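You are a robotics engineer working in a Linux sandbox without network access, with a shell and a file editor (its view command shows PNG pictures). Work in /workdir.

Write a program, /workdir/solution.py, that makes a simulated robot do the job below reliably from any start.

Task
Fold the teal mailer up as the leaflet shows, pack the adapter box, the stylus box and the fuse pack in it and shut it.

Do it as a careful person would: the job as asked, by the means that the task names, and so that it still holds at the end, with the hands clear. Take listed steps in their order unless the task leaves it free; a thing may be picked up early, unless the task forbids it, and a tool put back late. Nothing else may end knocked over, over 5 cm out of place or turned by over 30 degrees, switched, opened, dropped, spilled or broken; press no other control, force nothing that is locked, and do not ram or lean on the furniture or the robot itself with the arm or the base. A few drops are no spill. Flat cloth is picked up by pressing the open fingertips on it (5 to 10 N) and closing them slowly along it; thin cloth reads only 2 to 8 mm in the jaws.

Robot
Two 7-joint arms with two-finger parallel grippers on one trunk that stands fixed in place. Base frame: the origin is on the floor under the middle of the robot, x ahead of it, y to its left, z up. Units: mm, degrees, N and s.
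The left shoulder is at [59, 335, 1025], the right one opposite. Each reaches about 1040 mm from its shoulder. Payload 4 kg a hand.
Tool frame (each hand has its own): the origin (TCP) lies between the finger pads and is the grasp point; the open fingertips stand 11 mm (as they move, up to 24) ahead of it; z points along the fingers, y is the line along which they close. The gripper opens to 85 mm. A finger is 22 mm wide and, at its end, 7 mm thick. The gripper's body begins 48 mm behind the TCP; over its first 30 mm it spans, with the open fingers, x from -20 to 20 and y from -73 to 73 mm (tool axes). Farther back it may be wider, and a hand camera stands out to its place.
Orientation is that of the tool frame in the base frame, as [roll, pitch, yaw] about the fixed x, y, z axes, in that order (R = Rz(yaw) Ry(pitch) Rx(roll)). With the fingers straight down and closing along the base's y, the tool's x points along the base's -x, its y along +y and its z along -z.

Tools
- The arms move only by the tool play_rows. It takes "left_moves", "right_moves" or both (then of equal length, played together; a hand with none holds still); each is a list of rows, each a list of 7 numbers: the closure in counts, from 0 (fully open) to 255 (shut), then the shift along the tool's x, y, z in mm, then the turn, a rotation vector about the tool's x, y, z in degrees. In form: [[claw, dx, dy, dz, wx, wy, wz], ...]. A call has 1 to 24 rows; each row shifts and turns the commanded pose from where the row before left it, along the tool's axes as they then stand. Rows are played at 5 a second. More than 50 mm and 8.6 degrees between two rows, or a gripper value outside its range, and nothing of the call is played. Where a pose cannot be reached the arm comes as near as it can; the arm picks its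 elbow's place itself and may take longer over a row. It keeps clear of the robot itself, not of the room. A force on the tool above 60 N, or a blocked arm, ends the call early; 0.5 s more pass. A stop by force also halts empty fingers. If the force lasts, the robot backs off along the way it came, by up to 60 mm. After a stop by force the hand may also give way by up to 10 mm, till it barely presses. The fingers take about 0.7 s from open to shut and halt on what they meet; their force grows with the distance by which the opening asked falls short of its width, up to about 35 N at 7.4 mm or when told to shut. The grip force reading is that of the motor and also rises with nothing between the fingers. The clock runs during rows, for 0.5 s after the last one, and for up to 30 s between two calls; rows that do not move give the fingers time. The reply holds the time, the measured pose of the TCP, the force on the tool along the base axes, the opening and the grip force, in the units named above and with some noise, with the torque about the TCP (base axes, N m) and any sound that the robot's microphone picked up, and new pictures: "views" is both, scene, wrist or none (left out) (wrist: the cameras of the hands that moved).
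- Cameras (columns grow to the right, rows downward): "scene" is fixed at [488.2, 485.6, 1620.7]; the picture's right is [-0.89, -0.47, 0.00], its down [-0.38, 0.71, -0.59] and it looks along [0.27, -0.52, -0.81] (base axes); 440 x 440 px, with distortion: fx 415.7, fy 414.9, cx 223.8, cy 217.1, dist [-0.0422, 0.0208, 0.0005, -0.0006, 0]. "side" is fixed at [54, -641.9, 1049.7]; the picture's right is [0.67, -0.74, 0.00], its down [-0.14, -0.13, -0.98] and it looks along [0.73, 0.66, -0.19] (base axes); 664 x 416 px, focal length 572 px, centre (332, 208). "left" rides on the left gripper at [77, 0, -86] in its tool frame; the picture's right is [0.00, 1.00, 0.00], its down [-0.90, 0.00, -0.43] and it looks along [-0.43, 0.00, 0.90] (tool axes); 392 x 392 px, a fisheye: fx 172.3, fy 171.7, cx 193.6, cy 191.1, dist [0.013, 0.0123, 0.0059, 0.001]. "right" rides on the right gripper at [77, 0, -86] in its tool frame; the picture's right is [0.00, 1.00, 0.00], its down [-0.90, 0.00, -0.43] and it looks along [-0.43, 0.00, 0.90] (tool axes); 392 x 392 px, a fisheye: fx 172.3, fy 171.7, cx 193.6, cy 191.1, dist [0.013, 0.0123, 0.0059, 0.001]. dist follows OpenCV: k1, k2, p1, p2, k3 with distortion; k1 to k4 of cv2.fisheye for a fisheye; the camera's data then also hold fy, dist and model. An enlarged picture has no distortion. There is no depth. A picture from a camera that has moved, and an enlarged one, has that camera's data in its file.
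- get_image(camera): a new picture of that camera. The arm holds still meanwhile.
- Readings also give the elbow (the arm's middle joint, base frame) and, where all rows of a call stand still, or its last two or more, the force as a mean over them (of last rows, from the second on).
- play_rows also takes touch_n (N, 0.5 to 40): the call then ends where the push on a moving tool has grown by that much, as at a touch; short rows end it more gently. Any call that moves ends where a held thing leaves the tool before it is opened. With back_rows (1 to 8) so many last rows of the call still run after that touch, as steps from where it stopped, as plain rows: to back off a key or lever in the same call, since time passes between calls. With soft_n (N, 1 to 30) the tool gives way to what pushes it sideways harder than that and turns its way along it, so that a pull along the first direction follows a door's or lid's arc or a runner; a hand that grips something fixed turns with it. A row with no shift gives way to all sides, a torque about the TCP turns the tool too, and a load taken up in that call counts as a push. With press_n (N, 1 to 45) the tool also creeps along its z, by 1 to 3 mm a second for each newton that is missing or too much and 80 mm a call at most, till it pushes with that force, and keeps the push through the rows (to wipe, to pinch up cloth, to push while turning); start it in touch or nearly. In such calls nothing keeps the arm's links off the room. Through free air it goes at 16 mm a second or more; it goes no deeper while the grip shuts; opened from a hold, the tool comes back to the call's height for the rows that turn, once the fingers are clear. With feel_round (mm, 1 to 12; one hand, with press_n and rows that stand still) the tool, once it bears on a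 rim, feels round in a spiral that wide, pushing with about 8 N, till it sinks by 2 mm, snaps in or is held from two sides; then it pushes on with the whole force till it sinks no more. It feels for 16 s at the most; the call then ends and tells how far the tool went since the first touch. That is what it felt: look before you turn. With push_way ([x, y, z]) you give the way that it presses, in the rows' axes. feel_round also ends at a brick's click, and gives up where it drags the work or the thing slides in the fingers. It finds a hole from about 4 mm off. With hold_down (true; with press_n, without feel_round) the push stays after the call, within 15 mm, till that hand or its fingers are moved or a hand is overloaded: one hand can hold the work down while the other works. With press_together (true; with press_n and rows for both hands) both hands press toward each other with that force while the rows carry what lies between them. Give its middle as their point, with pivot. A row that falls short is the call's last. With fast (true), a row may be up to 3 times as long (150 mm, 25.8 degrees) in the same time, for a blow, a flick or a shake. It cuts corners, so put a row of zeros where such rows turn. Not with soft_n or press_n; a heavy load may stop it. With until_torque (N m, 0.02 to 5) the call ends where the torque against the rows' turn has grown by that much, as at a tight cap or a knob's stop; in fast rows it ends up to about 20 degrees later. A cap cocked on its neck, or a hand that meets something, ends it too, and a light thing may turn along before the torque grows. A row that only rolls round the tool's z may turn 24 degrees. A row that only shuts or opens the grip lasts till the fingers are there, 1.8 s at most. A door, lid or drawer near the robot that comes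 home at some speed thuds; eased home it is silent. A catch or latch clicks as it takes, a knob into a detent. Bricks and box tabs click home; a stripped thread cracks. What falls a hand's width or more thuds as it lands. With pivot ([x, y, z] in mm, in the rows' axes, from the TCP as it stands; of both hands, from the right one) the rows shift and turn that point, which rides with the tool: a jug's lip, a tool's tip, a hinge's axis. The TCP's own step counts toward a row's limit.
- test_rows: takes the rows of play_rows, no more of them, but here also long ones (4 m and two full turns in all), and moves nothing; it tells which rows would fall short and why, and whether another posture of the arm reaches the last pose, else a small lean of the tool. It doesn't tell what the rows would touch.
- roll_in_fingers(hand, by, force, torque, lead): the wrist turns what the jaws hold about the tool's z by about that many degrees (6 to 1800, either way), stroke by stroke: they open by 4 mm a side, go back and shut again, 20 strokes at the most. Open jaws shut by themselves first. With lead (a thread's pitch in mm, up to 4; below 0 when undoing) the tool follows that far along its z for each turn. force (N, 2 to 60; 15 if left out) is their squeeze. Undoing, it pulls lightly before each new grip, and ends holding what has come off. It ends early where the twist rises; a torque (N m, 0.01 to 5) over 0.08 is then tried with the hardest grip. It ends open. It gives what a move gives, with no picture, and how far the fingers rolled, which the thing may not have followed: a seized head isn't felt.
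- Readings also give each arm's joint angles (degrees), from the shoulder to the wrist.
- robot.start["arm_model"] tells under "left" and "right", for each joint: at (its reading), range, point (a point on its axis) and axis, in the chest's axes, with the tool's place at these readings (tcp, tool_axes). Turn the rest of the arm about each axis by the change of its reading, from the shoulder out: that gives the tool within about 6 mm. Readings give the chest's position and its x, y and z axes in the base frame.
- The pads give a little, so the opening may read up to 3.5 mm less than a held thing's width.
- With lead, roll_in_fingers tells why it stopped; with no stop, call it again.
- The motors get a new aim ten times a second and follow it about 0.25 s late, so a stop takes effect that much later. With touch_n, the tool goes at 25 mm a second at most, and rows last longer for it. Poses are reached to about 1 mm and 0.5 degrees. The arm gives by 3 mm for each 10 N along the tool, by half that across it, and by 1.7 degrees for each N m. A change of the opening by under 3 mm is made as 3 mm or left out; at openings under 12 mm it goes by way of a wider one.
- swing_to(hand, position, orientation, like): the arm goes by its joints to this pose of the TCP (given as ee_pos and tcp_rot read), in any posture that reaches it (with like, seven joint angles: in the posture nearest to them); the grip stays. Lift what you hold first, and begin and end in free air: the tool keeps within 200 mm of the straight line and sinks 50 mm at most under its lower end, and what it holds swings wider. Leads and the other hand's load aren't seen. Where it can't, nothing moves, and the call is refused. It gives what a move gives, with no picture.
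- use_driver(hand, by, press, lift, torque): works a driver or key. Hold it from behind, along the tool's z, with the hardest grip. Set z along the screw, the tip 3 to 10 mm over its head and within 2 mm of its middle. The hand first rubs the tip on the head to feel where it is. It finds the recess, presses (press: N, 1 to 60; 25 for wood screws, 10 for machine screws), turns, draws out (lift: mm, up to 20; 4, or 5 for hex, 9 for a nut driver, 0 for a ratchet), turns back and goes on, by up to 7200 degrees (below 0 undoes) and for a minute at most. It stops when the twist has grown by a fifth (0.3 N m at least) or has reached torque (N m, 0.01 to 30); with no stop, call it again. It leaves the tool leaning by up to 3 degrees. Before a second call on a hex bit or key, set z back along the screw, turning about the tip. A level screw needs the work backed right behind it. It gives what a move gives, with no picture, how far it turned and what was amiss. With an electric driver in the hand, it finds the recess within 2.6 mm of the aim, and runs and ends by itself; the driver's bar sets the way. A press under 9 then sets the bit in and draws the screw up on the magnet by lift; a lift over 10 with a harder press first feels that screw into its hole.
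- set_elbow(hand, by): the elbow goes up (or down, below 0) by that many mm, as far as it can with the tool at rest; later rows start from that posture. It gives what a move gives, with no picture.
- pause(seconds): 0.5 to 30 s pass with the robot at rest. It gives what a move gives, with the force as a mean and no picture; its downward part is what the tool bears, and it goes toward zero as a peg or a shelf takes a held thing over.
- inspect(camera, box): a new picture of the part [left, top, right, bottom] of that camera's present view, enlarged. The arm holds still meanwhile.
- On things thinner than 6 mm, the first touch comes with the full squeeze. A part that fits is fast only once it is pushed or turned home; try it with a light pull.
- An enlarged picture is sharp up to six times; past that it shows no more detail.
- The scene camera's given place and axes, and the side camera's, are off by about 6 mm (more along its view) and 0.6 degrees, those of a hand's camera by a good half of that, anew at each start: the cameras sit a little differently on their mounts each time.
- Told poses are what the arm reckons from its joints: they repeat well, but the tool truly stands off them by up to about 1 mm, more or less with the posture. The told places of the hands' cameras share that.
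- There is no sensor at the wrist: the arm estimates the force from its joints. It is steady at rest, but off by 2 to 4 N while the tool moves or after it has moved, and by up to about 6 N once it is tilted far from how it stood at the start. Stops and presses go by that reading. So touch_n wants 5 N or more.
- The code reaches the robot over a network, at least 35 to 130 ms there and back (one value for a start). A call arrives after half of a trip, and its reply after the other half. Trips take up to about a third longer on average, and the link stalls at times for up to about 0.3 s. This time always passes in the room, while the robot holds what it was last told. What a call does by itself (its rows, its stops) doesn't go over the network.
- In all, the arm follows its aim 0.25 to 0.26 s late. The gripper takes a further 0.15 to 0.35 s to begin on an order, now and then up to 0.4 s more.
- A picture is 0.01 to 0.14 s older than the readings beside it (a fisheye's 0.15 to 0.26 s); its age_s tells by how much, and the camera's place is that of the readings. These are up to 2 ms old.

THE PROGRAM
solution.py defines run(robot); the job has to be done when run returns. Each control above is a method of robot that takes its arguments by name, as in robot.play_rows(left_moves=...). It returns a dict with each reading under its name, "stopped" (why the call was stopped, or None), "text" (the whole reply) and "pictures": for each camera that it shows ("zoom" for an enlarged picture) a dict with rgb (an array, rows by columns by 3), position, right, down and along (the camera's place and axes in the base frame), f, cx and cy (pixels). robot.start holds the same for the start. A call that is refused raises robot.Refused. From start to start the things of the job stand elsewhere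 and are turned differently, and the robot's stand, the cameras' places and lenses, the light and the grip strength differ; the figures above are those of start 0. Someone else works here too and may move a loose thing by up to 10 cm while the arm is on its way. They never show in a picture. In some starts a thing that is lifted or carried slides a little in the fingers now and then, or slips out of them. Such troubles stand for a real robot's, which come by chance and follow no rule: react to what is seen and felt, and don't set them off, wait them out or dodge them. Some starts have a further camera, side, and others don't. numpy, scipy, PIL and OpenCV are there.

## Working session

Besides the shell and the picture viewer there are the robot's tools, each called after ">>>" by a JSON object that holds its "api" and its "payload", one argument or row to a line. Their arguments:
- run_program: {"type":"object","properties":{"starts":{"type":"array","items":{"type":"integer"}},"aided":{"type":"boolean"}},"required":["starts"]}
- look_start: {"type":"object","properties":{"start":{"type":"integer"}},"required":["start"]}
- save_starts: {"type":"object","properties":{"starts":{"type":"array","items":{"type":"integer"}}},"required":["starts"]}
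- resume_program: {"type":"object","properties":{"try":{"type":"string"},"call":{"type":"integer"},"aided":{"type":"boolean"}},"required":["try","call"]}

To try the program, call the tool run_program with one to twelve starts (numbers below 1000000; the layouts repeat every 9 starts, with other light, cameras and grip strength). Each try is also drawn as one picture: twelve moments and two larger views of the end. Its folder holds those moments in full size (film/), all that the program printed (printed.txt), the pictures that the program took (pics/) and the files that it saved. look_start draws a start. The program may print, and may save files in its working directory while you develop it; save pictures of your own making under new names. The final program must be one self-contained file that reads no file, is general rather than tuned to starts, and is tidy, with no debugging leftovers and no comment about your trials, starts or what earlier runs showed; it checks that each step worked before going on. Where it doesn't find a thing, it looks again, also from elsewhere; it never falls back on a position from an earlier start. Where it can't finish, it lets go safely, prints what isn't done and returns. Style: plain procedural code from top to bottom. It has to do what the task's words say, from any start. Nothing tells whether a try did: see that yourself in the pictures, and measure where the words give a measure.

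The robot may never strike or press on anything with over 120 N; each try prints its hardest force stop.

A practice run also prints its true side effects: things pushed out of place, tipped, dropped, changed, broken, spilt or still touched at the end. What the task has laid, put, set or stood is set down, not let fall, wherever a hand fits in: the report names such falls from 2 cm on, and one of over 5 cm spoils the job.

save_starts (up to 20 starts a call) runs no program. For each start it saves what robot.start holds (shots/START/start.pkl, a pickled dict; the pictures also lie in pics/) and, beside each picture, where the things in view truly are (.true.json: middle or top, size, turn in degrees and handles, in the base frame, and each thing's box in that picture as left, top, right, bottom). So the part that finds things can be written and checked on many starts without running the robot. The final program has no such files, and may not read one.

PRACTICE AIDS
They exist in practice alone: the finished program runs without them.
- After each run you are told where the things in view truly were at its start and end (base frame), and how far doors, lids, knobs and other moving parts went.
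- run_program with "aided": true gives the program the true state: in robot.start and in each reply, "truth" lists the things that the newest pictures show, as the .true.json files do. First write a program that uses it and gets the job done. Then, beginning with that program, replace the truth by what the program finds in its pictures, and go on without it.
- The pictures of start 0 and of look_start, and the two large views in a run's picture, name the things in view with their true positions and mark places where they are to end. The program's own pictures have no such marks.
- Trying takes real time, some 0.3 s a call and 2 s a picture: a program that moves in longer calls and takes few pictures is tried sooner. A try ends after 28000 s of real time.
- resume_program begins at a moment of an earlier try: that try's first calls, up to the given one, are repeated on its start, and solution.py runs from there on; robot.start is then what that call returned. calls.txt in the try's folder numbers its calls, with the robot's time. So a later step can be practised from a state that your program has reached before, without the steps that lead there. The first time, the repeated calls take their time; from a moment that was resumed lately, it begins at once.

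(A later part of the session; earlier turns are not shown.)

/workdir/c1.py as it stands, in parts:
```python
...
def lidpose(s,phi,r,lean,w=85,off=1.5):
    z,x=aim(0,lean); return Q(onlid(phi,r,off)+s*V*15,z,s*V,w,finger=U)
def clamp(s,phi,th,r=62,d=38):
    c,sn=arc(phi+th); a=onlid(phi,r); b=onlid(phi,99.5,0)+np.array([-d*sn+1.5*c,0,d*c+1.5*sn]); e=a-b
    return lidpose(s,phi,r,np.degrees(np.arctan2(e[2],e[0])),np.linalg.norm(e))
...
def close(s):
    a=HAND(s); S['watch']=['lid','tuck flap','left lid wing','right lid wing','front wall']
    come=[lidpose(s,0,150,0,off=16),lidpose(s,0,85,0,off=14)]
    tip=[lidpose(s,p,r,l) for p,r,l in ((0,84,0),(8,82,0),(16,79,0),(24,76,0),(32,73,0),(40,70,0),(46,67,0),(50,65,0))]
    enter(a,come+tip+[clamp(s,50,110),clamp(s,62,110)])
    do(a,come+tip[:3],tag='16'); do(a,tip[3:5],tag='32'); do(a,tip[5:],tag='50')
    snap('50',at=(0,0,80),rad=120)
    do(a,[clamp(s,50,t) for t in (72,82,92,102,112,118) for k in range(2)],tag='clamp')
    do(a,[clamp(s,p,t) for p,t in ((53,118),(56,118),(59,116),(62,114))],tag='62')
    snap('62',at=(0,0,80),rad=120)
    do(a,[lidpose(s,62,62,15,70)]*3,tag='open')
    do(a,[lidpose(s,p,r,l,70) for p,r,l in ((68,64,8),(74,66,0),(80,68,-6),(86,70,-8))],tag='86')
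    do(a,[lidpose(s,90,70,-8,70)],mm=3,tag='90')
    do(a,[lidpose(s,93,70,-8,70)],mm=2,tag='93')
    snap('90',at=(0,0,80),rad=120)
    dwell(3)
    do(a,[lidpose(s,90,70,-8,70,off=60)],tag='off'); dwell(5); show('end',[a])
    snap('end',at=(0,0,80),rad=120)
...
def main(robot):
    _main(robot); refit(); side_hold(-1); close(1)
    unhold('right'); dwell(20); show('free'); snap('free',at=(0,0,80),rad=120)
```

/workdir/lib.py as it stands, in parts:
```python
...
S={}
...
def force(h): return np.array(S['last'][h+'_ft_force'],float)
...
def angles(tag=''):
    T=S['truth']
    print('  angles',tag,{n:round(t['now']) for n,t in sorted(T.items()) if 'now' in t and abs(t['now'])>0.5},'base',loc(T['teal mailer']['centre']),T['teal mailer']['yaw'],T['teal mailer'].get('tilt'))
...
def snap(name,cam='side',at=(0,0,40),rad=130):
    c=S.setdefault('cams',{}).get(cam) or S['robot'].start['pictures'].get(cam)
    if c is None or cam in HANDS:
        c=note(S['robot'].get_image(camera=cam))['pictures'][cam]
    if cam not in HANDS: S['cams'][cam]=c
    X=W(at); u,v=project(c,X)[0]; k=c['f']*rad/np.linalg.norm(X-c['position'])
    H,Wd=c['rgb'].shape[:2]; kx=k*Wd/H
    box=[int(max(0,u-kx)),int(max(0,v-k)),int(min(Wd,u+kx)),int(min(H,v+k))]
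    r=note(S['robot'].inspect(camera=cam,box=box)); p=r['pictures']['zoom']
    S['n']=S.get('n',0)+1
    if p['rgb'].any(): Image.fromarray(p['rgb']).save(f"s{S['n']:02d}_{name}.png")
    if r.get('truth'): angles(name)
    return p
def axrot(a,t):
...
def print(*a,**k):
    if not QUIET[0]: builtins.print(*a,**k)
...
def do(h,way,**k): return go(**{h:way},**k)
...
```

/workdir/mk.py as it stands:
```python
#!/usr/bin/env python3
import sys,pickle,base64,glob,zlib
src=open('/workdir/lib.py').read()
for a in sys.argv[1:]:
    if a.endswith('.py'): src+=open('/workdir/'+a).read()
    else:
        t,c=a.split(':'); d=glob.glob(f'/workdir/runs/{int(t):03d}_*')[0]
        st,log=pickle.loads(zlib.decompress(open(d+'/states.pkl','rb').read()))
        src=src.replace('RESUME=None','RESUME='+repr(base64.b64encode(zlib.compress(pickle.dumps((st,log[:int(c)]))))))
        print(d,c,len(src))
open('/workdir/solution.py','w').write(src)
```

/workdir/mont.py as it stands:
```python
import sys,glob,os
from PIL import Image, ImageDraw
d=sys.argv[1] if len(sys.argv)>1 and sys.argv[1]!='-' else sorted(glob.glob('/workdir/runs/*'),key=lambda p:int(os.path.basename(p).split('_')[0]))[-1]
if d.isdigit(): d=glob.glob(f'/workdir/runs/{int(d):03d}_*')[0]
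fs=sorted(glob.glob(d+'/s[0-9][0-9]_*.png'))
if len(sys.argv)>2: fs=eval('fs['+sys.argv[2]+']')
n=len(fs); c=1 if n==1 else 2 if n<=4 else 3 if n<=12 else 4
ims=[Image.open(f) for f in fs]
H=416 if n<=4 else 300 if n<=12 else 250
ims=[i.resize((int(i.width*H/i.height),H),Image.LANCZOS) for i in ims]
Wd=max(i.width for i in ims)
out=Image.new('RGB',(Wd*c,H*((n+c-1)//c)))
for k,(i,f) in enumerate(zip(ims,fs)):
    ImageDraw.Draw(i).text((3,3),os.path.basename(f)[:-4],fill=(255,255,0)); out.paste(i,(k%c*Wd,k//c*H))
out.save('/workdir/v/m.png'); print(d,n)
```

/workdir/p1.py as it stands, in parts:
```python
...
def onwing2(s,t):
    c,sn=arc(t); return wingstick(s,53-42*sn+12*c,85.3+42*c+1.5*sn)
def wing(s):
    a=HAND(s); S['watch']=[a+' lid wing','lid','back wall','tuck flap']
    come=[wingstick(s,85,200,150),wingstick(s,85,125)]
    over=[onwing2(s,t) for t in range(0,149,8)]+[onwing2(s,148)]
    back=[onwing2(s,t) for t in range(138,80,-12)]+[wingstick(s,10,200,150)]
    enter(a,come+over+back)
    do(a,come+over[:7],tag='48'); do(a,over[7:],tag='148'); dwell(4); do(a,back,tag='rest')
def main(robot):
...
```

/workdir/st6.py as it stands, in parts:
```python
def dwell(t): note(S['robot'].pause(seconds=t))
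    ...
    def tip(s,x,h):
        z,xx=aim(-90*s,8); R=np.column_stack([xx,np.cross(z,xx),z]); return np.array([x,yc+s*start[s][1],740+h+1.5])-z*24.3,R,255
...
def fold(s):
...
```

>>> {"api": "resume_program", "payload": {
  "try": "052_start4",
  "call": 209,
  "aided": true
}}

```text
start 4: the program ran to its end; ended at 665 s after 28 calls; force stops 0; side effects: post box flap is still touched; picture: runs/054_start4/film.png
truly, at the start (base frame, mm): teal mailer middle [612.0, 42.0, 741.0], turned -80.0 degrees; adapter box middle [686.0, 264.0, 748.0], turned -105.0 degrees; teal mailer inside top [616.0, 43.0, 743.0], turned -80.0 degrees; stylus box middle [774.0, 272.0, 748.0], turned -94.0 degrees; fuse pack middle [736.0, -339.0, 748.0], turned -124.0 degrees; teal mailer right front ear middle [550.0, -82.0, 741.0], turned to -0.0 degrees (shut 90.0, open 0.0); teal mailer right wall top middle [639.0, -115.0, 741.0], turned to -0.0 degrees (shut 90.0, open 0.0); teal mailer left inner wall middle [579.0, 233.0, 741.0], turned to -0.0 degrees (shut 90.0, open 0.0); teal mailer right outer wall middle [633.0, -81.0, 741.0], turned to -0.0 degrees (shut 90.0, open 0.0); teal mailer left front ear middle [512.0, 139.0, 741.0], turned to -0.0 degrees (shut 90.0, open 0.0); teal mailer right inner wall middle [645.0, -149.0, 741.0], turned to -0.0 degrees (shut 90.0, open 0.0); teal mailer left wall top middle [585.0, 200.0, 741.0], turned to -0.0 degrees (shut 90.0, open 0.0); teal mailer left outer wall middle [591.0, 166.0, 741.0], turned to -0.0 degrees (shut 90.0, open 0.0); teal mailer front wall middle [530.0, 28.0, 741.0], turned to 0.0 degrees (shut 90.0, open 0.0); teal mailer right back ear middle [711.0, -55.0, 741.0],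 turned to 0.0 degrees (shut 90.0, open 0.0); teal mailer left back ear middle [673.0, 167.0, 741.0], turned to 0.0 degrees (shut 90.0, open 0.0)
truly, at the end (base frame, mm): teal mailer middle [514.0, 70.0, 741.0], turned -88.0 degrees; adapter box middle [517.0, 126.0, 751.0], turned 0.0 degrees; teal mailer inside top [518.0, 70.0, 743.0], turned -88.0 degrees; stylus box middle [524.0, 16.0, 751.0], turned 6.0 degrees; fuse pack middle [519.0, 71.0, 751.0], turned -178.0 degrees; teal mailer tuck flap middle [527.0, 70.0, 909.0], turned to 72.0 degrees (shut 90.0, open 0.0); teal mailer lid middle [560.0, 72.0, 854.0], turned to 6.0 degrees (shut 90.0, open 0.0); teal mailer right lid wing middle [540.0, -15.0, 851.0], turned to 81.5 degrees (shut 90.0, open 0.0); teal mailer right wall top middle [518.0, -20.0, 805.0], turned to 87.0 degrees (shut 90.0, open 0.0); teal mailer left lid wing middle [534.0, 156.0, 851.0], turned to 81.0 degrees (shut 90.0, open 0.0); teal mailer right outer wall middle [518.0, -24.0, 773.0], turned to 89.6 degrees (shut 90.0, open 0.0); teal mailer right inner wall middle [518.0, -16.0, 774.0], turned to 92.3 degrees (shut 90.0, open 0.0); teal mailer back wall middle [566.0, 72.0, 773.0], turned to 90.4 degrees (shut 90.0, open 0.0); teal mailer left wall top middle [511.0, 160.0, 804.0], turned to 92.2 degrees (shut 90.0, open 0.0); teal mailer front wall middle [463.0, 68.0, 773.0], turned to 90.5 degrees (shut 90.0, open 0.0); teal mailer left inner wall middle [511.0, 156.0, 774.0], turned to 87.2 degrees (shut 90.0, open 0.0)
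truly, parts that move: teal mailer right front ear turns from 90 (shut) to 0 (open) degrees: -0 at the start, -0 to -0 on the way, -0 at the end; teal mailer right wall top turns from 90 (shut) to 0 (open) degrees: -0 at the start, -0 to 88.1 on the way, 87 at the end; teal mailer left inner wall turns from 90 (shut) to 0 (open) degrees: -0 at the start, -0 to 91.4 on the way, 87.2 at the end; teal mailer right outer wall turns from 90 (shut) to 0 (open) degrees: -0 at the start, -0 to 90.4 on the way, 89.6 at the end; teal mailer left front ear turns from 90 (shut) to 0 (open) degrees: -0 at the start, -0 to -0 on the way, -0 at the end; teal mailer right inner wall turns from 90 (shut) to 0 (open) degrees: -0 at the start, -0 to 93.7 on the way, 92.3 at the end; teal mailer left wall top turns from 90 (shut) to 0 (open) degrees: -0 at the start, -0 to 93.3 on the way, 92.2 at the end; teal mailer left outer wall turns from 90 (shut) to 0 (open) degrees: -0 at the start, -0 to 89.6 on the way, 89.6 at the end
0, 'right wall top': 88, 'tuck flap': 77} base [-40.8   7.4   1. ] -77.0 0
#222 [clamp] 625s l -23,14,120 e -1,-1,1 F -2,1,0 w60 | 11.6 109.3 81.1 81.4 90.5 | -42,13,2 y3 t0
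#223 [62] 626s l -32,13,113 e 1,-2,9 F -4,2,16 w60 | 22.4 110.0 81.1 81.5 90.5 | -42,13,2 y3 t0
  angles 62 {'back wall': 91, 'front wall': 90, 'left back ear': 89, 'left front ear': 90, 'left inner wall': 86, 'left lid wing': 81, 'left outer wall': 90, 'left wall top': 93, 'lid': 22, 'right back ear': 89, 'right front ear': 89, 'right inner wall': 92, 'right lid wing': 82, 'right outer wall': 90, 'right wall top': 88, 'tuck flap': 110} base [-41.6  13.5   1. ] -87.0 0
#225 [open] 628s l -41,14,105 e 0,-1,4 F 0,1,7 w72 | 22.0 94.3 81.1 81.7 90.5 | -42,13,1 y3 t0
#227 [86] 630s l -41,12,115 e 10,-3,23 F 2,1,33 w74 | 7.4 109.0 81.1 81.6 90.5 | -51,13,1 y2 t0
#228 [90] 631s l -41,12,114 e 10,-3,27 F 0,2,40 w74 | 7.8 111.1 81.1 81.6 90.5 | -51,13,1 y2 t0
#229 [93] 632s l -40,12,114 e 11,-3,31 F 0,3,46 w74 | 9.0 111.8 81.1 81.6 90.5 | -51,13,2 y2 t1
  angles 90 {'back wall': 91, 'front wall': 90, 'left back ear': 89, 'left front ear': 90, 'left inner wall': 87, 'left lid wing': 81, 'left outer wall': 90, 'left wall top': 93, 'lid': 9, 'right back ear': 89, 'right front ear': 89, 'right inner wall': 92, 'right lid wing': 82, 'right outer wall': 90, 'right wall top': 87, 'tuck flap': 112} base [-50.6  12.8   2. ] -88.0 1
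#232 [off] 637s l -51,15,144 e 0,0,-2 F -3,1,1 w70 | 5.8 72.5 81.1 81.5 90.5 | -68,16,1 y2 t0
#233 [end] 643s l -51,15,144 e 0,0,-1 F -2,1,0 w70 | 5.9 72.2 81.1 81.5 90.5 | -68,16,1 y2 t0
  angles end {'back wall': 90, 'front wall': 90, 'left back ear': 89, 'left front ear': 90, 'left inner wall': 87, 'left lid wing': 81, 'left outer wall': 90, 'left wall top': 92, 'lid': 6, 'right back ear': 89, 'right front ear': 89, 'right inner wall': 92, 'right lid wing': 82, 'right outer wall': 90, 'right wall top': 87, 'tuck flap': 72} base [-68.5  16.4   1. ] -88.0 0
#236 [free] 665s l -51,15,144 e 0,0,-1 F -2,1,0 w70 r -9,-106,98 e 0,0,0 F -1,0,-1 w50 | 6.0 72.0 81.0 81.5 90.5 | -68,16,1 y2 t0
  angles free {'back wall': 90, 'front wall': 90, 'left back ear': 89, 'left front ear': 90, 'left inner wall': 87, 'left lid wing': 81, 'left outer wall': 90, 'left wall top': 92, 'lid': 6, 'right back ear': 89, 'right front ear': 89, 'right inner wall': 92, 'right lid wing': 82, 'right outer wall': 90, 'right wall top': 87, 'tuck flap': 72} base [-68.5  16.4   1. ] -88.0 0
calls 237 real 187
```

```bash
cd /workdir; head -12 runs/054_start4/printed.txt | cut -c1-250; python3 mont.py
```

```text
  angles flaps {'back wall': 90, 'front wall': 91, 'left back ear': 89, 'left front ear': 90, 'left inner wall': 91, 'left lid wing': 81, 'left outer wall': 90, 'left wall top': 88, 'lid': -1, 'right back ear': 89, 'right front ear': 89, 'right inner
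#214 [hold] 600s r -10,-105,82 e 2,1,-2 F -6,-3,30 w54 | 81.5 -1.3 89.6 69.4 | -1,-1,1 y2 t0
#217 [16] 616s l -10,16,152 e 1,1,0 F 2,1,0 w85 | 13.3 69.2 81.5 81.5 90.6 | 1,0,1 y3 t0
#218 [32] 617s l -23,17,144 e 5,2,5 F 7,2,8 w86 | 22.7 69.1 81.5 84.1 90.6 | 0,1,1 y3 t0
#220 [50] 622s l -40,15,119 e 0,0,1 F -1,1,2 w85 | 11.8 76.8 81.1 81.5 90.6 | -41,8,1 y13 t0
  angles 50 {'back wall': 91, 'front wall': 91, 'left back ear': 89, 'left front ear': 90, 'left inner wall': 86, 'left lid wing': 81, 'left outer wall': 90, 'left wall top': 93, 'lid': 12, 'right back ear': 89, 'right front ear': 89, 'right inner wa
#222 [clamp] 625s l -23,14,120 e -1,-1,1 F -2,1,0 w60 | 11.6 109.3 81.1 81.4 90.5 | -42,13,2 y3 t0
#223 [62] 626s l -32,13,113 e 1,-2,9 F -4,2,16 w60 | 22.4 110.0 81.1 81.5 90.5 | -42,13,2 y3 t0
  angles 62 {'back wall': 91, 'front wall': 90, 'left back ear': 89, 'left front ear': 90, 'left inner wall': 86, 'left lid wing': 81, 'left outer wall': 90, 'left wall top': 93, 'lid': 22, 'right back ear': 89, 'right front ear': 89, 'right inner wa
#225 [open] 628s l -41,14,105 e 0,-1,4 F 0,1,7 w72 | 22.0 94.3 81.1 81.7 90.5 | -42,13,1 y3 t0
#227 [86] 630s l -41,12,115 e 10,-3,23 F 2,1,33 w74 | 7.4 109.0 81.1 81.6 90.5 | -51,13,1 y2 t0
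#228 [90] 631s l -41,12,114 e 10,-3,27 F 0,2,40 w74 | 7.8 111.1 81.1 81.6 90.5 | -51,13,1 y2 t0
/workdir/runs/054_start4 5
```

View /workdir/v/m.png

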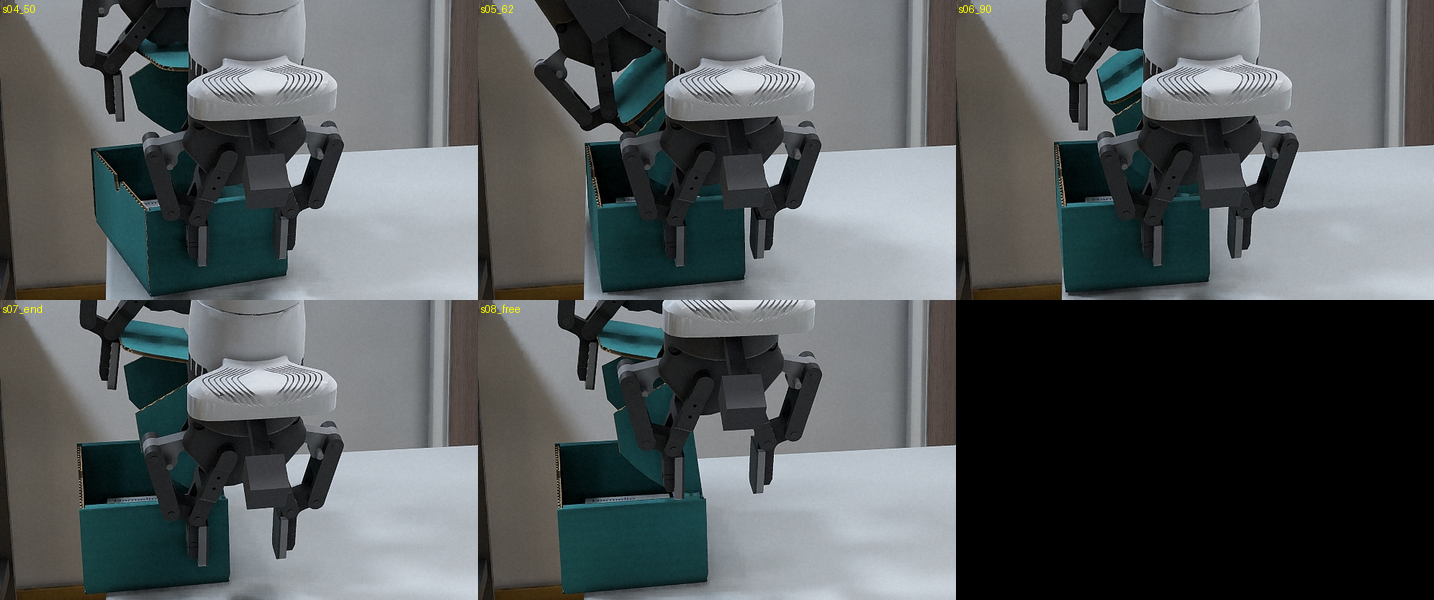

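```bash
cd /workdir; python3 - <<'E'
s=open('p1.py').read()
s=s.replace("range(0,149,8)]+[onwing2(s,148)]","range(0,153,8)]+[onwing2(s,156),onwing2(s,158)]").replace("range(138,80,-12)","range(148,80,-12)").replace("tag='148'); dwell(4)","tag='158'); dwell(5)")
open('p1.py','w').write(s)
s=open('c1.py').read()
s=s.replace("""do(a,tip[3:5],tag='32'); do(a,tip[5:],tag='50')""","""do(a,tip[3:5],tag='32')
    if np.linalg.norm(force(a))>7: return
    do(a,tip[5:],tag='50')""")
open('c1.py','w').write(s)
s=open('lib.py').read()
s=s.replace("    if r.get('truth'): angles(name)\n","    if r.get('truth') and S.get('angles'): angles(name)\n")
open('lib.py','w').write(s)
E
./mk.py poses.py ent.py st6.py p1.py c1.py 52:185
```

```text
/workdir/runs/052_start4 185 3488823
```

>>> {"api": "resume_program", "payload": {
  "try": "052_start4",
  "call": 185,
  "aided": true
}}

```text
start 4: the program ran to its end; ended at 668 s after 51 calls; force stops 0; side effects: none; picture: runs/055_start4/film.png
truly, at the start (base frame, mm): teal mailer middle [612.0, 42.0, 741.0], turned -80.0 degrees; adapter box middle [686.0, 264.0, 748.0], turned -105.0 degrees; teal mailer inside top [616.0, 43.0, 743.0], turned -80.0 degrees; stylus box middle [774.0, 272.0, 748.0], turned -94.0 degrees; fuse pack middle [736.0, -339.0, 748.0], turned -124.0 degrees; teal mailer right front ear middle [550.0, -82.0, 741.0], turned to -0.0 degrees (shut 90.0, open 0.0); teal mailer right wall top middle [639.0, -115.0, 741.0], turned to -0.0 degrees (shut 90.0, open 0.0); teal mailer left inner wall middle [579.0, 233.0, 741.0], turned to -0.0 degrees (shut 90.0, open 0.0); teal mailer right outer wall middle [633.0, -81.0, 741.0], turned to -0.0 degrees (shut 90.0, open 0.0); teal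 mailer left front ear middle [512.0, 139.0, 741.0], turned to -0.0 degrees (shut 90.0, open 0.0); teal mailer right inner wall middle [645.0, -149.0, 741.0], turned to -0.0 degrees (shut 90.0, open 0.0); teal mailer left wall top middle [585.0, 200.0, 741.0], turned to -0.0 degrees (shut 90.0, open 0.0); teal mailer left outer wall middle [591.0, 166.0, 741.0], turned to -0.0 degrees (shut 90.0, open 0.0); teal mailer front wall middle [530.0, 28.0, 741.0], turned to 0.0 degrees (shut 90.0, open 0.0); teal mailer right back ear middle [711.0, -55.0, 741.0], turned to 0.0 degrees (shut 90.0, open 0.0); teal mailer left back ear middle [673.0, 167.0, 741.0], turned to 0.0 degrees (shut 90.0, open 0.0)
truly, at the end (base frame, mm): teal mailer middle [583.0, 58.0, 741.0], turned -86.0 degrees; adapter box middle [584.0, 111.0, 751.0], turned 2.0 degrees; teal mailer inside top [587.0, 58.0, 743.0], turned -86.0 degrees; stylus box middle [592.0, 6.0, 751.0], turned 7.0 degrees; fuse pack middle [586.0, 58.0, 751.0], turned -175.0 degrees; teal mailer right wall top middle [590.0, -32.0, 805.0], turned to 85.7 degrees (shut 90.0, open 0.0); teal mailer lid middle [584.0, 58.0, 802.0], turned to 91.4 degrees (shut 90.0, open 0.0); teal mailer right lid wing middle [591.0, -24.0, 779.0], turned to 89.1 degrees (shut 90.0, open 0.0); teal mailer right outer wall middle [590.0, -35.0, 773.0], turned to 89.6 degrees (shut 90.0, open 0.0); teal mailer right inner wall middle [590.0, -28.0, 774.0], turned to 93.6 degrees (shut 90.0, open 0.0); teal mailer front wall middle [532.0, 54.0, 773.0], turned to 89.2 degrees (shut 90.0, open 0.0); teal mailer tuck flap middle [535.0, 54.0, 772.0], turned to 88.2 degrees (shut 90.0, open 0.0); teal mailer left wall top middle [576.0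, 148.0, 805.0], turned to 87.8 degrees (shut 90.0, open 0.0); teal mailer left lid wing middle [579.0, 140.0, 779.0], turned to 89.1 degrees (shut 90.0, open 0.0); teal mailer left inner wall middle [577.0, 144.0, 774.0], turned to 91.6 degrees (shut 90.0, open 0.0); teal mailer left outer wall middle [576.0, 151.0, 773.0], turned to 89.6 degrees (shut 90.0, open 0.0)
truly, parts that move: teal mailer right front ear turns from 90 (shut) to 0 (open) degrees: -0 at the start, -0 to -0 on the way, -0 at the end; teal mailer right wall top turns from 90 (shut) to 0 (open) degrees: -0 at the start, -0 to 86.1 on the way, 85.7 at the end; teal mailer left inner wall turns from 90 (shut) to 0 (open) degrees: -0 at the start, -0 to 91.6 on the way, 91.6 at the end; teal mailer right outer wall turns from 90 (shut) to 0 (open) degrees: -0 at the start, -0 to 90.4 on the way, 89.6 at the end; teal mailer left front ear turns from 90 (shut) to 0 (open) degrees: -0 at the start, -0 to 89.5 on the way, 89.4 at the end; teal mailer right inner wall turns from 90 (shut) to 0 (open) degrees: -0 at the start, -0 to 93.6 on the way, 93.6 at the end; teal mailer left wall top turns from 90 (shut) to 0 (open) degrees: -0 at the start, -0 to 88.7 on the way, 87.8 at the end; teal mailer left outer wall turns from 90 (shut) to 0 (open) degrees: -0 at the start, -0 to 89.6 on the way, 89.6 at the end
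#185 [rest] 511s r 11,-203,176 e 0,1,0 F 1,0,2 w26 | 69.1 1.5 90.1 -3.5 | 3,1,1 y3 t0
#188 [48] 532s r 30,-138,130 e 0,-1,-1 F 2,-2,0 w0 | 41.7 1.6 90.0 69.2 | 3,-1,2 y3 t0
#189 [158] 536s r 26,-70,130 e 0,0,0 F 0,-2,2 w0 | 147.2 -2.3 90.0 69.2 | 3,-1,1 y3 t0
#191 [rest] 544s r 10,-221,158 e 0,1,0 F 1,1,2 w0 | 85.7 -1.4 89.4 69.1 | 3,-1,2 y3 t0
#199 [hold] 559s r -55,-54,85 e 1,1,-2 F -5,-2,19 w43 | 85.6 -1.2 89.4 69.1 | 0,0,1 y3 t0
#202 [48] 568s l 30,138,130 e 0,0,0 F 1,0,1 w0 | 36.2 5.6 89.4 69.1 | 0,1,2 y3 t0
#203 [158] 572s l 26,70,130 e 0,0,0 F -1,0,3 w0 | 148.4 -2.5 89.4 69.0 | 1,1,1 y3 t0
#205 [rest] 580s l 11,222,158 e 1,0,0 F 0,-2,1 w0 | 86.3 -1.4 89.3 69.0 | 1,1,1 y3 t0
#214 [hold] 605s r -9,-105,82 e 3,1,-2 F -7,-4,29 w54 | 86.3 -1.4 89.4 69.0 | 0,0,1 y3 t0
#217 [16] 622s l -11,16,152 e 1,1,0 F 0,0,3 w85 | 13.4 68.8 86.3 85.6 90.6 | 1,1,1 y3 t0
#218 [32] 623s l -28,15,139 e 1,0,1 F 1,0,2 w85 | 29.0 68.6 86.3 87.8 90.6 | 1,1,1 y3 t0
#219 [50] 624s l -39,15,120 e 0,0,1 F 0,1,3 w85 | 46.3 68.5 88.1 88.9 90.6 | 1,1,1 y3 t0
#221 [clamp] 628s l -16,15,122 e 6,0,3 F 8,0,6 w58 | 32.7 112.4 86.8 88.3 90.6 | -1,1,1 y4 t0
#222 [62] 629s l -27,16,108 e 6,1,5 F 7,1,10 w58 | 44.3 111.7 88.0 88.9 90.6 | -1,2,1 y4 t0
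#224 [open] 631s l -40,15,102 e 0,0,0 F 1,1,3 w72 | 57.8 107.3 88.4 89.0 89.9 | -1,2,1 y4 t0
#225 [86] 632s l -50,15,93 e 1,0,1 F 1,2,4 w72 | 83.6 95.6 88.9 89.1 89.6 | -1,2,1 y4 t0
#226 [90] 633s l -50,15,88 e 0,0,1 F -1,1,4 w72 | 88.3 91.3 89.0 89.1 89.2 | -1,2,1 y4 t0
#227 [93] 634s l -50,15,84 e 1,0,1 F -1,1,4 w71 | 91.4 88.2 89.1 89.1 89.2 | -1,2,1 y4 t0
#230 [off] 639s l -51,15,145 e 0,0,-1 F -1,0,-2 w71 | 91.4 88.2 89.1 89.1 89.2 | -1,2,1 y4 t0
#231 [end] 644s l -50,15,145 e 0,0,-1 F -2,0,-1 w71 | 91.4 88.2 89.1 89.1 89.2 | -1,2,1 y4 t0
#235 [free] 668s l -50,15,145 e 1,0,-1 F -1,0,0 w71 r -12,-106,133 e 0,0,0 F 0,0,-1 w50 | 91.4 88.2 89.1 89.1 89.2 | -1,2,1 y4 t0
calls 236 real 232
```

```bash
cd /workdir
python3 - <<'E'
import pickle,json,glob,numpy as np
from PIL import Image
ims=[]
for k in range(18):
    st=pickle.load(open(f'shots/{k}/start.pkl','rb'))
    T={}
    for f in glob.glob(f'shots/{k}/pics/*.true.json'):
        d=json.load(open(f))
        for t in (d if isinstance(d,list) else d.get('things',[])): T[t['name']]=t
    m=T['teal mailer']; o=np.array(m['centre'][:2])
    print(k,list(st['pictures']),o,m['yaw']+90,[(n[:4],T[n]['centre'][:2],round(T[n]['yaw'])) for n in('adapter box','stylus box','fuse pack') if n in T], np.round(st['pictures']['scene']['position']), st['chest position'])
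    ims.append(Image.fromarray(st['pictures']['scene']['rgb']))
o=Image.new('RGB',(440*4,440*3))
for i,k in enumerate((0,1,2,3,4,5,6,7,8,9,12,15)): o.paste(ims[k],(440*(i%4),440*(i//4)))
o.save('v/m.png')
E
```

```text
0 ['scene', 'right', 'left', 'side'] [615.  56.] -9.0 [('adap', [742.0, 316.0], -94), ('styl', [842.0, 252.0], -107), ('fuse', [822.0, -365.0], -115)] [ 488.  486. 1621.] [-0.0, -0.1, 1024.7]
1 ['scene', 'right', 'left', 'side'] [596.  66.] 11.0 [('adap', [706.0, 310.0], -87), ('styl', [863.0, 270.0], -74), ('fuse', [708.0, -250.0], -112)] [ 449.  617. 1456.] [-0.1, -0.0, 1024.6]
2 ['scene', 'right', 'left', 'side'] [615. -17.] 8.0 [('adap', [689.0, 249.0], -95), ('styl', [758.0, 260.0], -81), ('fuse', [781.0, -315.0], -134)] [ 556. -707. 1397.] [-0.0, 0.1, 1024.9]
3 ['scene', 'right', 'left', 'side'] [598. -29.] 0.0 [('adap', [707.0, 247.0], -89), ('styl', [813.0, 240.0], -95), ('fuse', [864.0, -249.0], -78)] [ 341.  680. 1716.] [0.1, 0.0, 1024.7]
4 ['scene', 'right', 'left', 'side'] [612.  42.] 10.0 [('adap', [686.0, 264.0], -105), ('styl', [774.0, 272.0], -94), ('fuse', [736.0, -339.0], -124)] [ 256.  571. 1322.] [-0.0, -0.1, 1024.7]
5 ['scene', 'right', 'left', 'side'] [609. -61.] 11.0 [('adap', [716.0, 197.0], -96), ('styl', [803.0, 189.0], -121), ('fuse', [849.0, -390.0], -77)] [  159. -1330.  1857.] [-0.1, -0.1, 1024.7]
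6 ['scene', 'right', 'left', 'side'] [ 624. -121.] 23.0 [('adap', [566.0, 211.0], -101), ('styl', [668.0, 165.0], -78), ('fuse', [823.0, -343.0], -138)] [ 278.  523. 1469.] [-0.0, 0.1, 1024.8]
7 ['scene', 'right', 'left', 'side'] [630. -44.] 2.0 [('adap', [669.0, 254.0], -105), ('styl', [751.0, 260.0], -95), ('fuse', [748.0, -343.0], -63)] [ 623. -719. 1412.] [-0.1, -0.0, 1024.7]
8 ['scene', 'right', 'left', 'side'] [611. -17.] -9.0 [('adap', [748.0, 164.0], -97), ('styl', [700.0, 262.0], -64), ('fuse', [761.0, -296.0], -92)] [  411. -1007.  1488.] [-0.0, -0.2, 1025.0]
9 ['scene', 'right', 'left', 'side'] [615.  56.] -9.0 [('adap', [742.0, 316.0], -94), ('styl', [842.0, 252.0], -107), ('fuse', [822.0, -365.0], -115)] [ 529. -595. 1581.] [-0.0, 0.0, 1024.9]
10 ['scene', 'right', 'left', 'side'] [596.  66.] 11.0 [('adap', [706.0, 310.0], -87), ('styl', [863.0, 269.0], -74), ('fuse', [708.0, -250.0], -112)] [ 552. -447. 1575.] [-0.0, 0.1, 1024.8]
11 ['scene', 'right', 'left', 'side'] [615. -17.] 8.0 [('adap', [689.0, 248.0], -95), ('styl', [759.0, 260.0], -81), ('fuse', [781.0, -316.0], -134)] [ 585. -511. 1595.] [0.2, 0.1, 1024.8]
12 ['scene', 'right', 'left', 'side'] [598. -29.] 0.0 [('adap', [707.0, 247.0], -89), ('styl', [813.0, 240.0], -95), ('fuse', [864.0, -249.0], -78)] [ 282.  943. 1592.] [0.0, -0.0, 1024.8]
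13 ['scene', 'right', 'left', 'side'] [612.  42.] 10.0 [('adap', [686.0, 264.0], -105), ('styl', [774.0, 272.0], -94), ('fuse', [736.0, -339.0], -124)] [  278. -1382.  1715.] [-0.1, 0.1, 1024.7]
14 ['scene', 'right', 'left', 'side'] [609. -61.] 11.0 [('adap', [716.0, 197.0], -96), ('styl', [803.0, 189.0], -121), ('fuse', [849.0, -390.0], -77)] [ 496.  625. 1398.] [-0.2, -0.1, 1024.8]
15 ['scene', 'right', 'left', 'side'] [ 624. -121.] 22.0 [('adap', [566.0, 211.0], -101), ('styl', [668.0, 165.0], -78), ('fuse', [823.0, -344.0], -138)] [ 926.  788. 1754.] [0.2, 0.2, 1024.7]
16 ['scene', 'right', 'left', 'side'] [630. -44.] 2.0 [('adap', [669.0, 254.0], -105), ('styl', [751.0, 260.0], -95), ('fuse', [748.0, -342.0], -63)] [  403. -1048.  1494.] [0.1, 0.0, 1024.7]
17 ['scene', 'right', 'left', 'side'] [611. -17.] -9.0 [('adap', [748.0, 164.0], -97), ('styl', [700.0, 262.0], -64), ('fuse', [761.0, -296.0], -92)] [ 676. -628. 1462.] [-0.1, 0.1, 1024.9]
```

View /workdir/v/m.png

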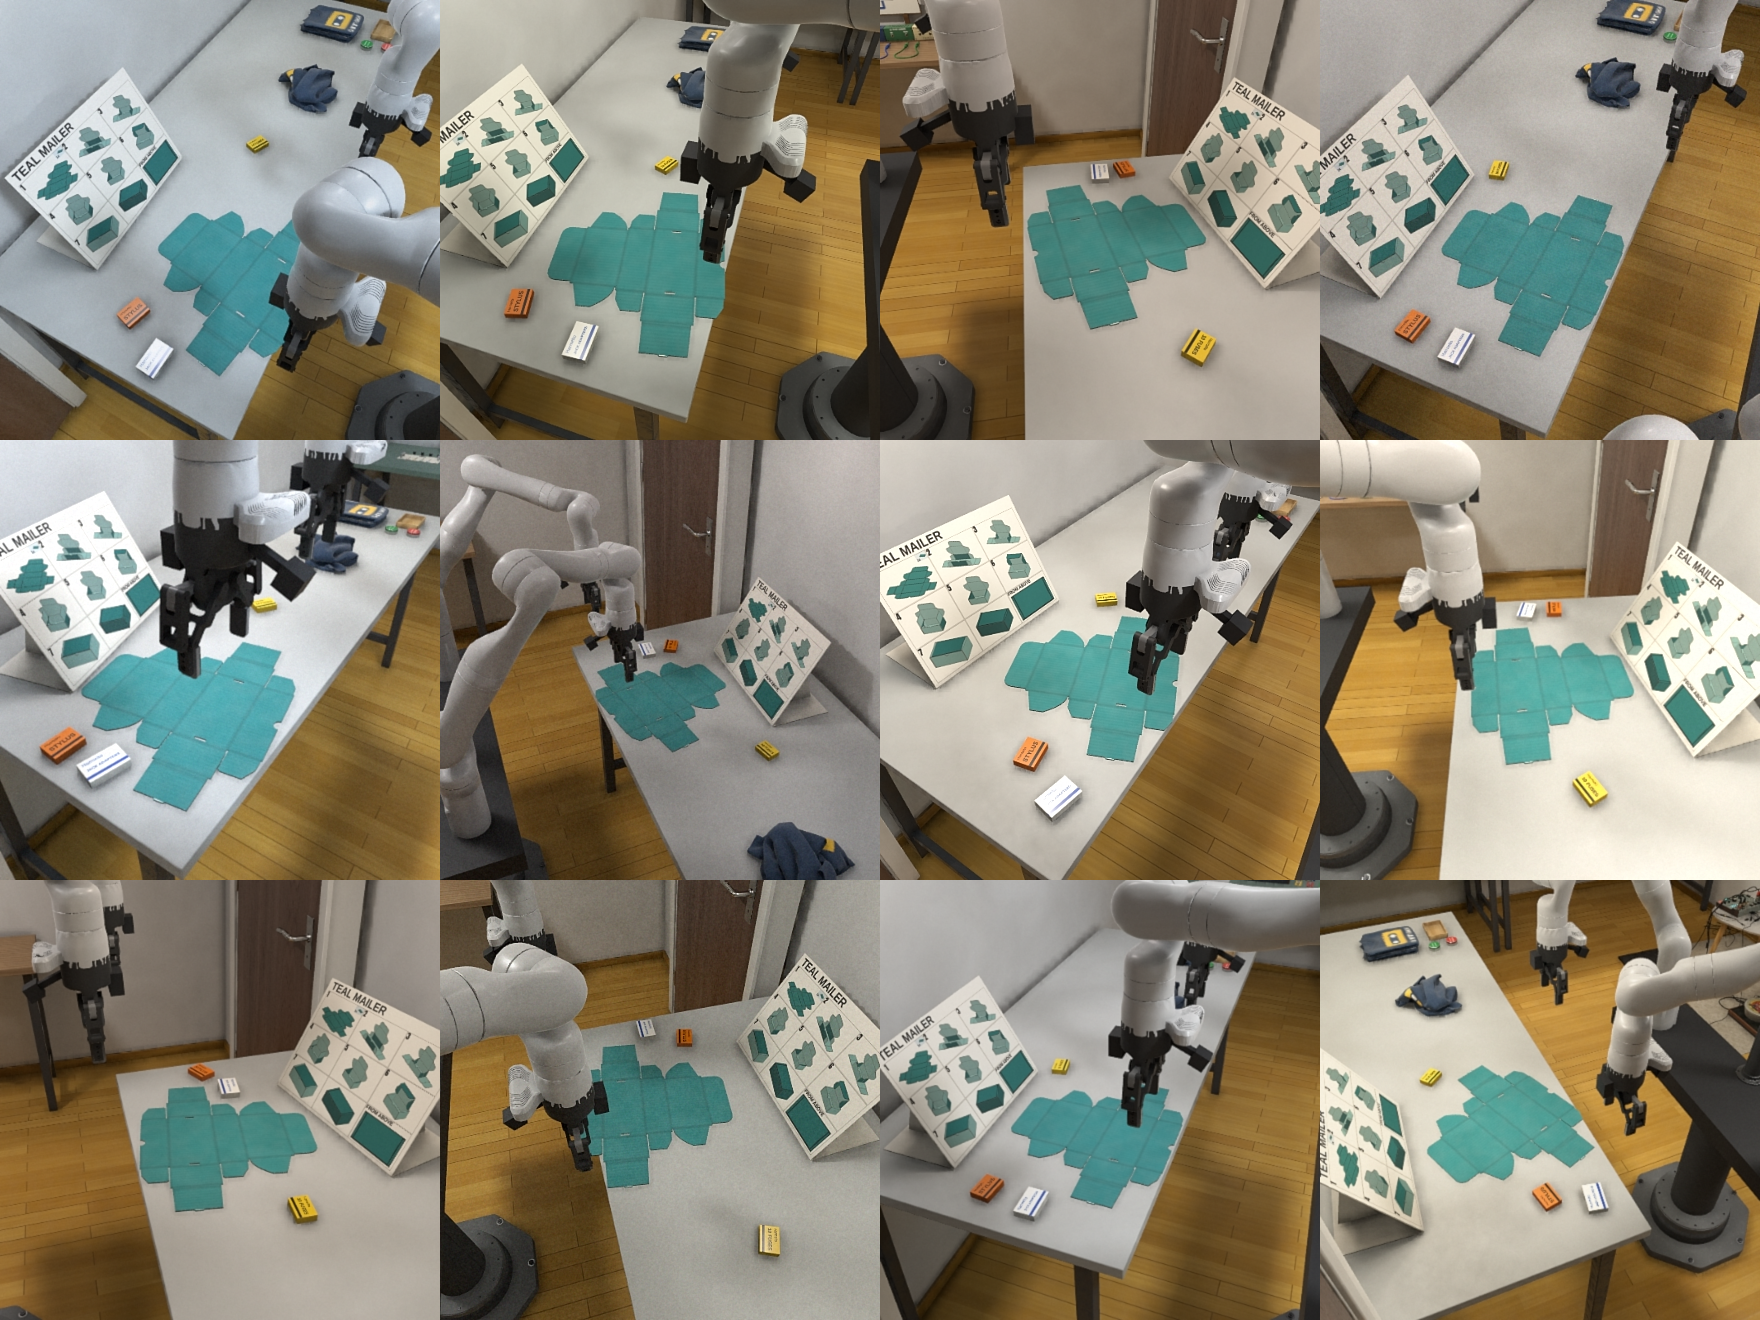

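```bash
cd /workdir; python3 - <<'E'
s=open('c1.py').read()
s=s.replace("((0,84,0),(8,82,0),(16,79,0),(24,76,0),(32,73,0),(40,70,0),(46,67,0),(50,65,0))]","((0,84,0),(8,82,0),(16,80,0),(24,78,0),(32,76,-2),(40,74,-5),(46,73,-8),(52,72,-10))]")
s=s.replace("r=62,d=38","r=72,d=40")
s=s.replace("do(a,[clamp(s,50,t) for t in (72,82,92,102,112,118) for k in range(2)],tag='clamp')","do(a,[lidpose(s,52,72,-10,60)]*3+[clamp(s,52,t) for t in (72,82,92,102,110,116) for k in range(2)],tag='clamp')")
s=s.replace("((53,118),(56,118),(59,116),(62,114))","((55,116),(58,116),(61,115),(64,113))").replace("lidpose(s,62,62,15,70)","lidpose(s,64,72,15,70)").replace("((68,64,8),(74,66,0),(80,68,-6),(86,70,-8))","((69,72,8),(74,72,0),(80,72,-6),(86,72,-8))").replace("lidpose(s,93,70","lidpose(s,92,70")
import re
s=re.sub(r"\n    snap\([^\n]*","",s).replace("; snap('free',at=(0,0,80),rad=120)","").replace("dwell(20)","dwell(3)")
s+='''
def snap(*a,**k): pass
def print(*a,**k):
    builtins.print(*a,**k,file=open('log.txt','a'))
_m2=main
def main(robot):
    if abs(robot.start['truth'][0]['centre'][1]-42)<3 or any(t['name']=='teal mailer' and abs(t['centre'][1]-42)<3 for t in robot.start['truth']): _m2(robot)
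    else: fold(-1)
'''
open('c1.py','w').write(s)
E
./mk.py poses.py ent.py st6.py p1.py c1.py
```

```text
(no output)
```

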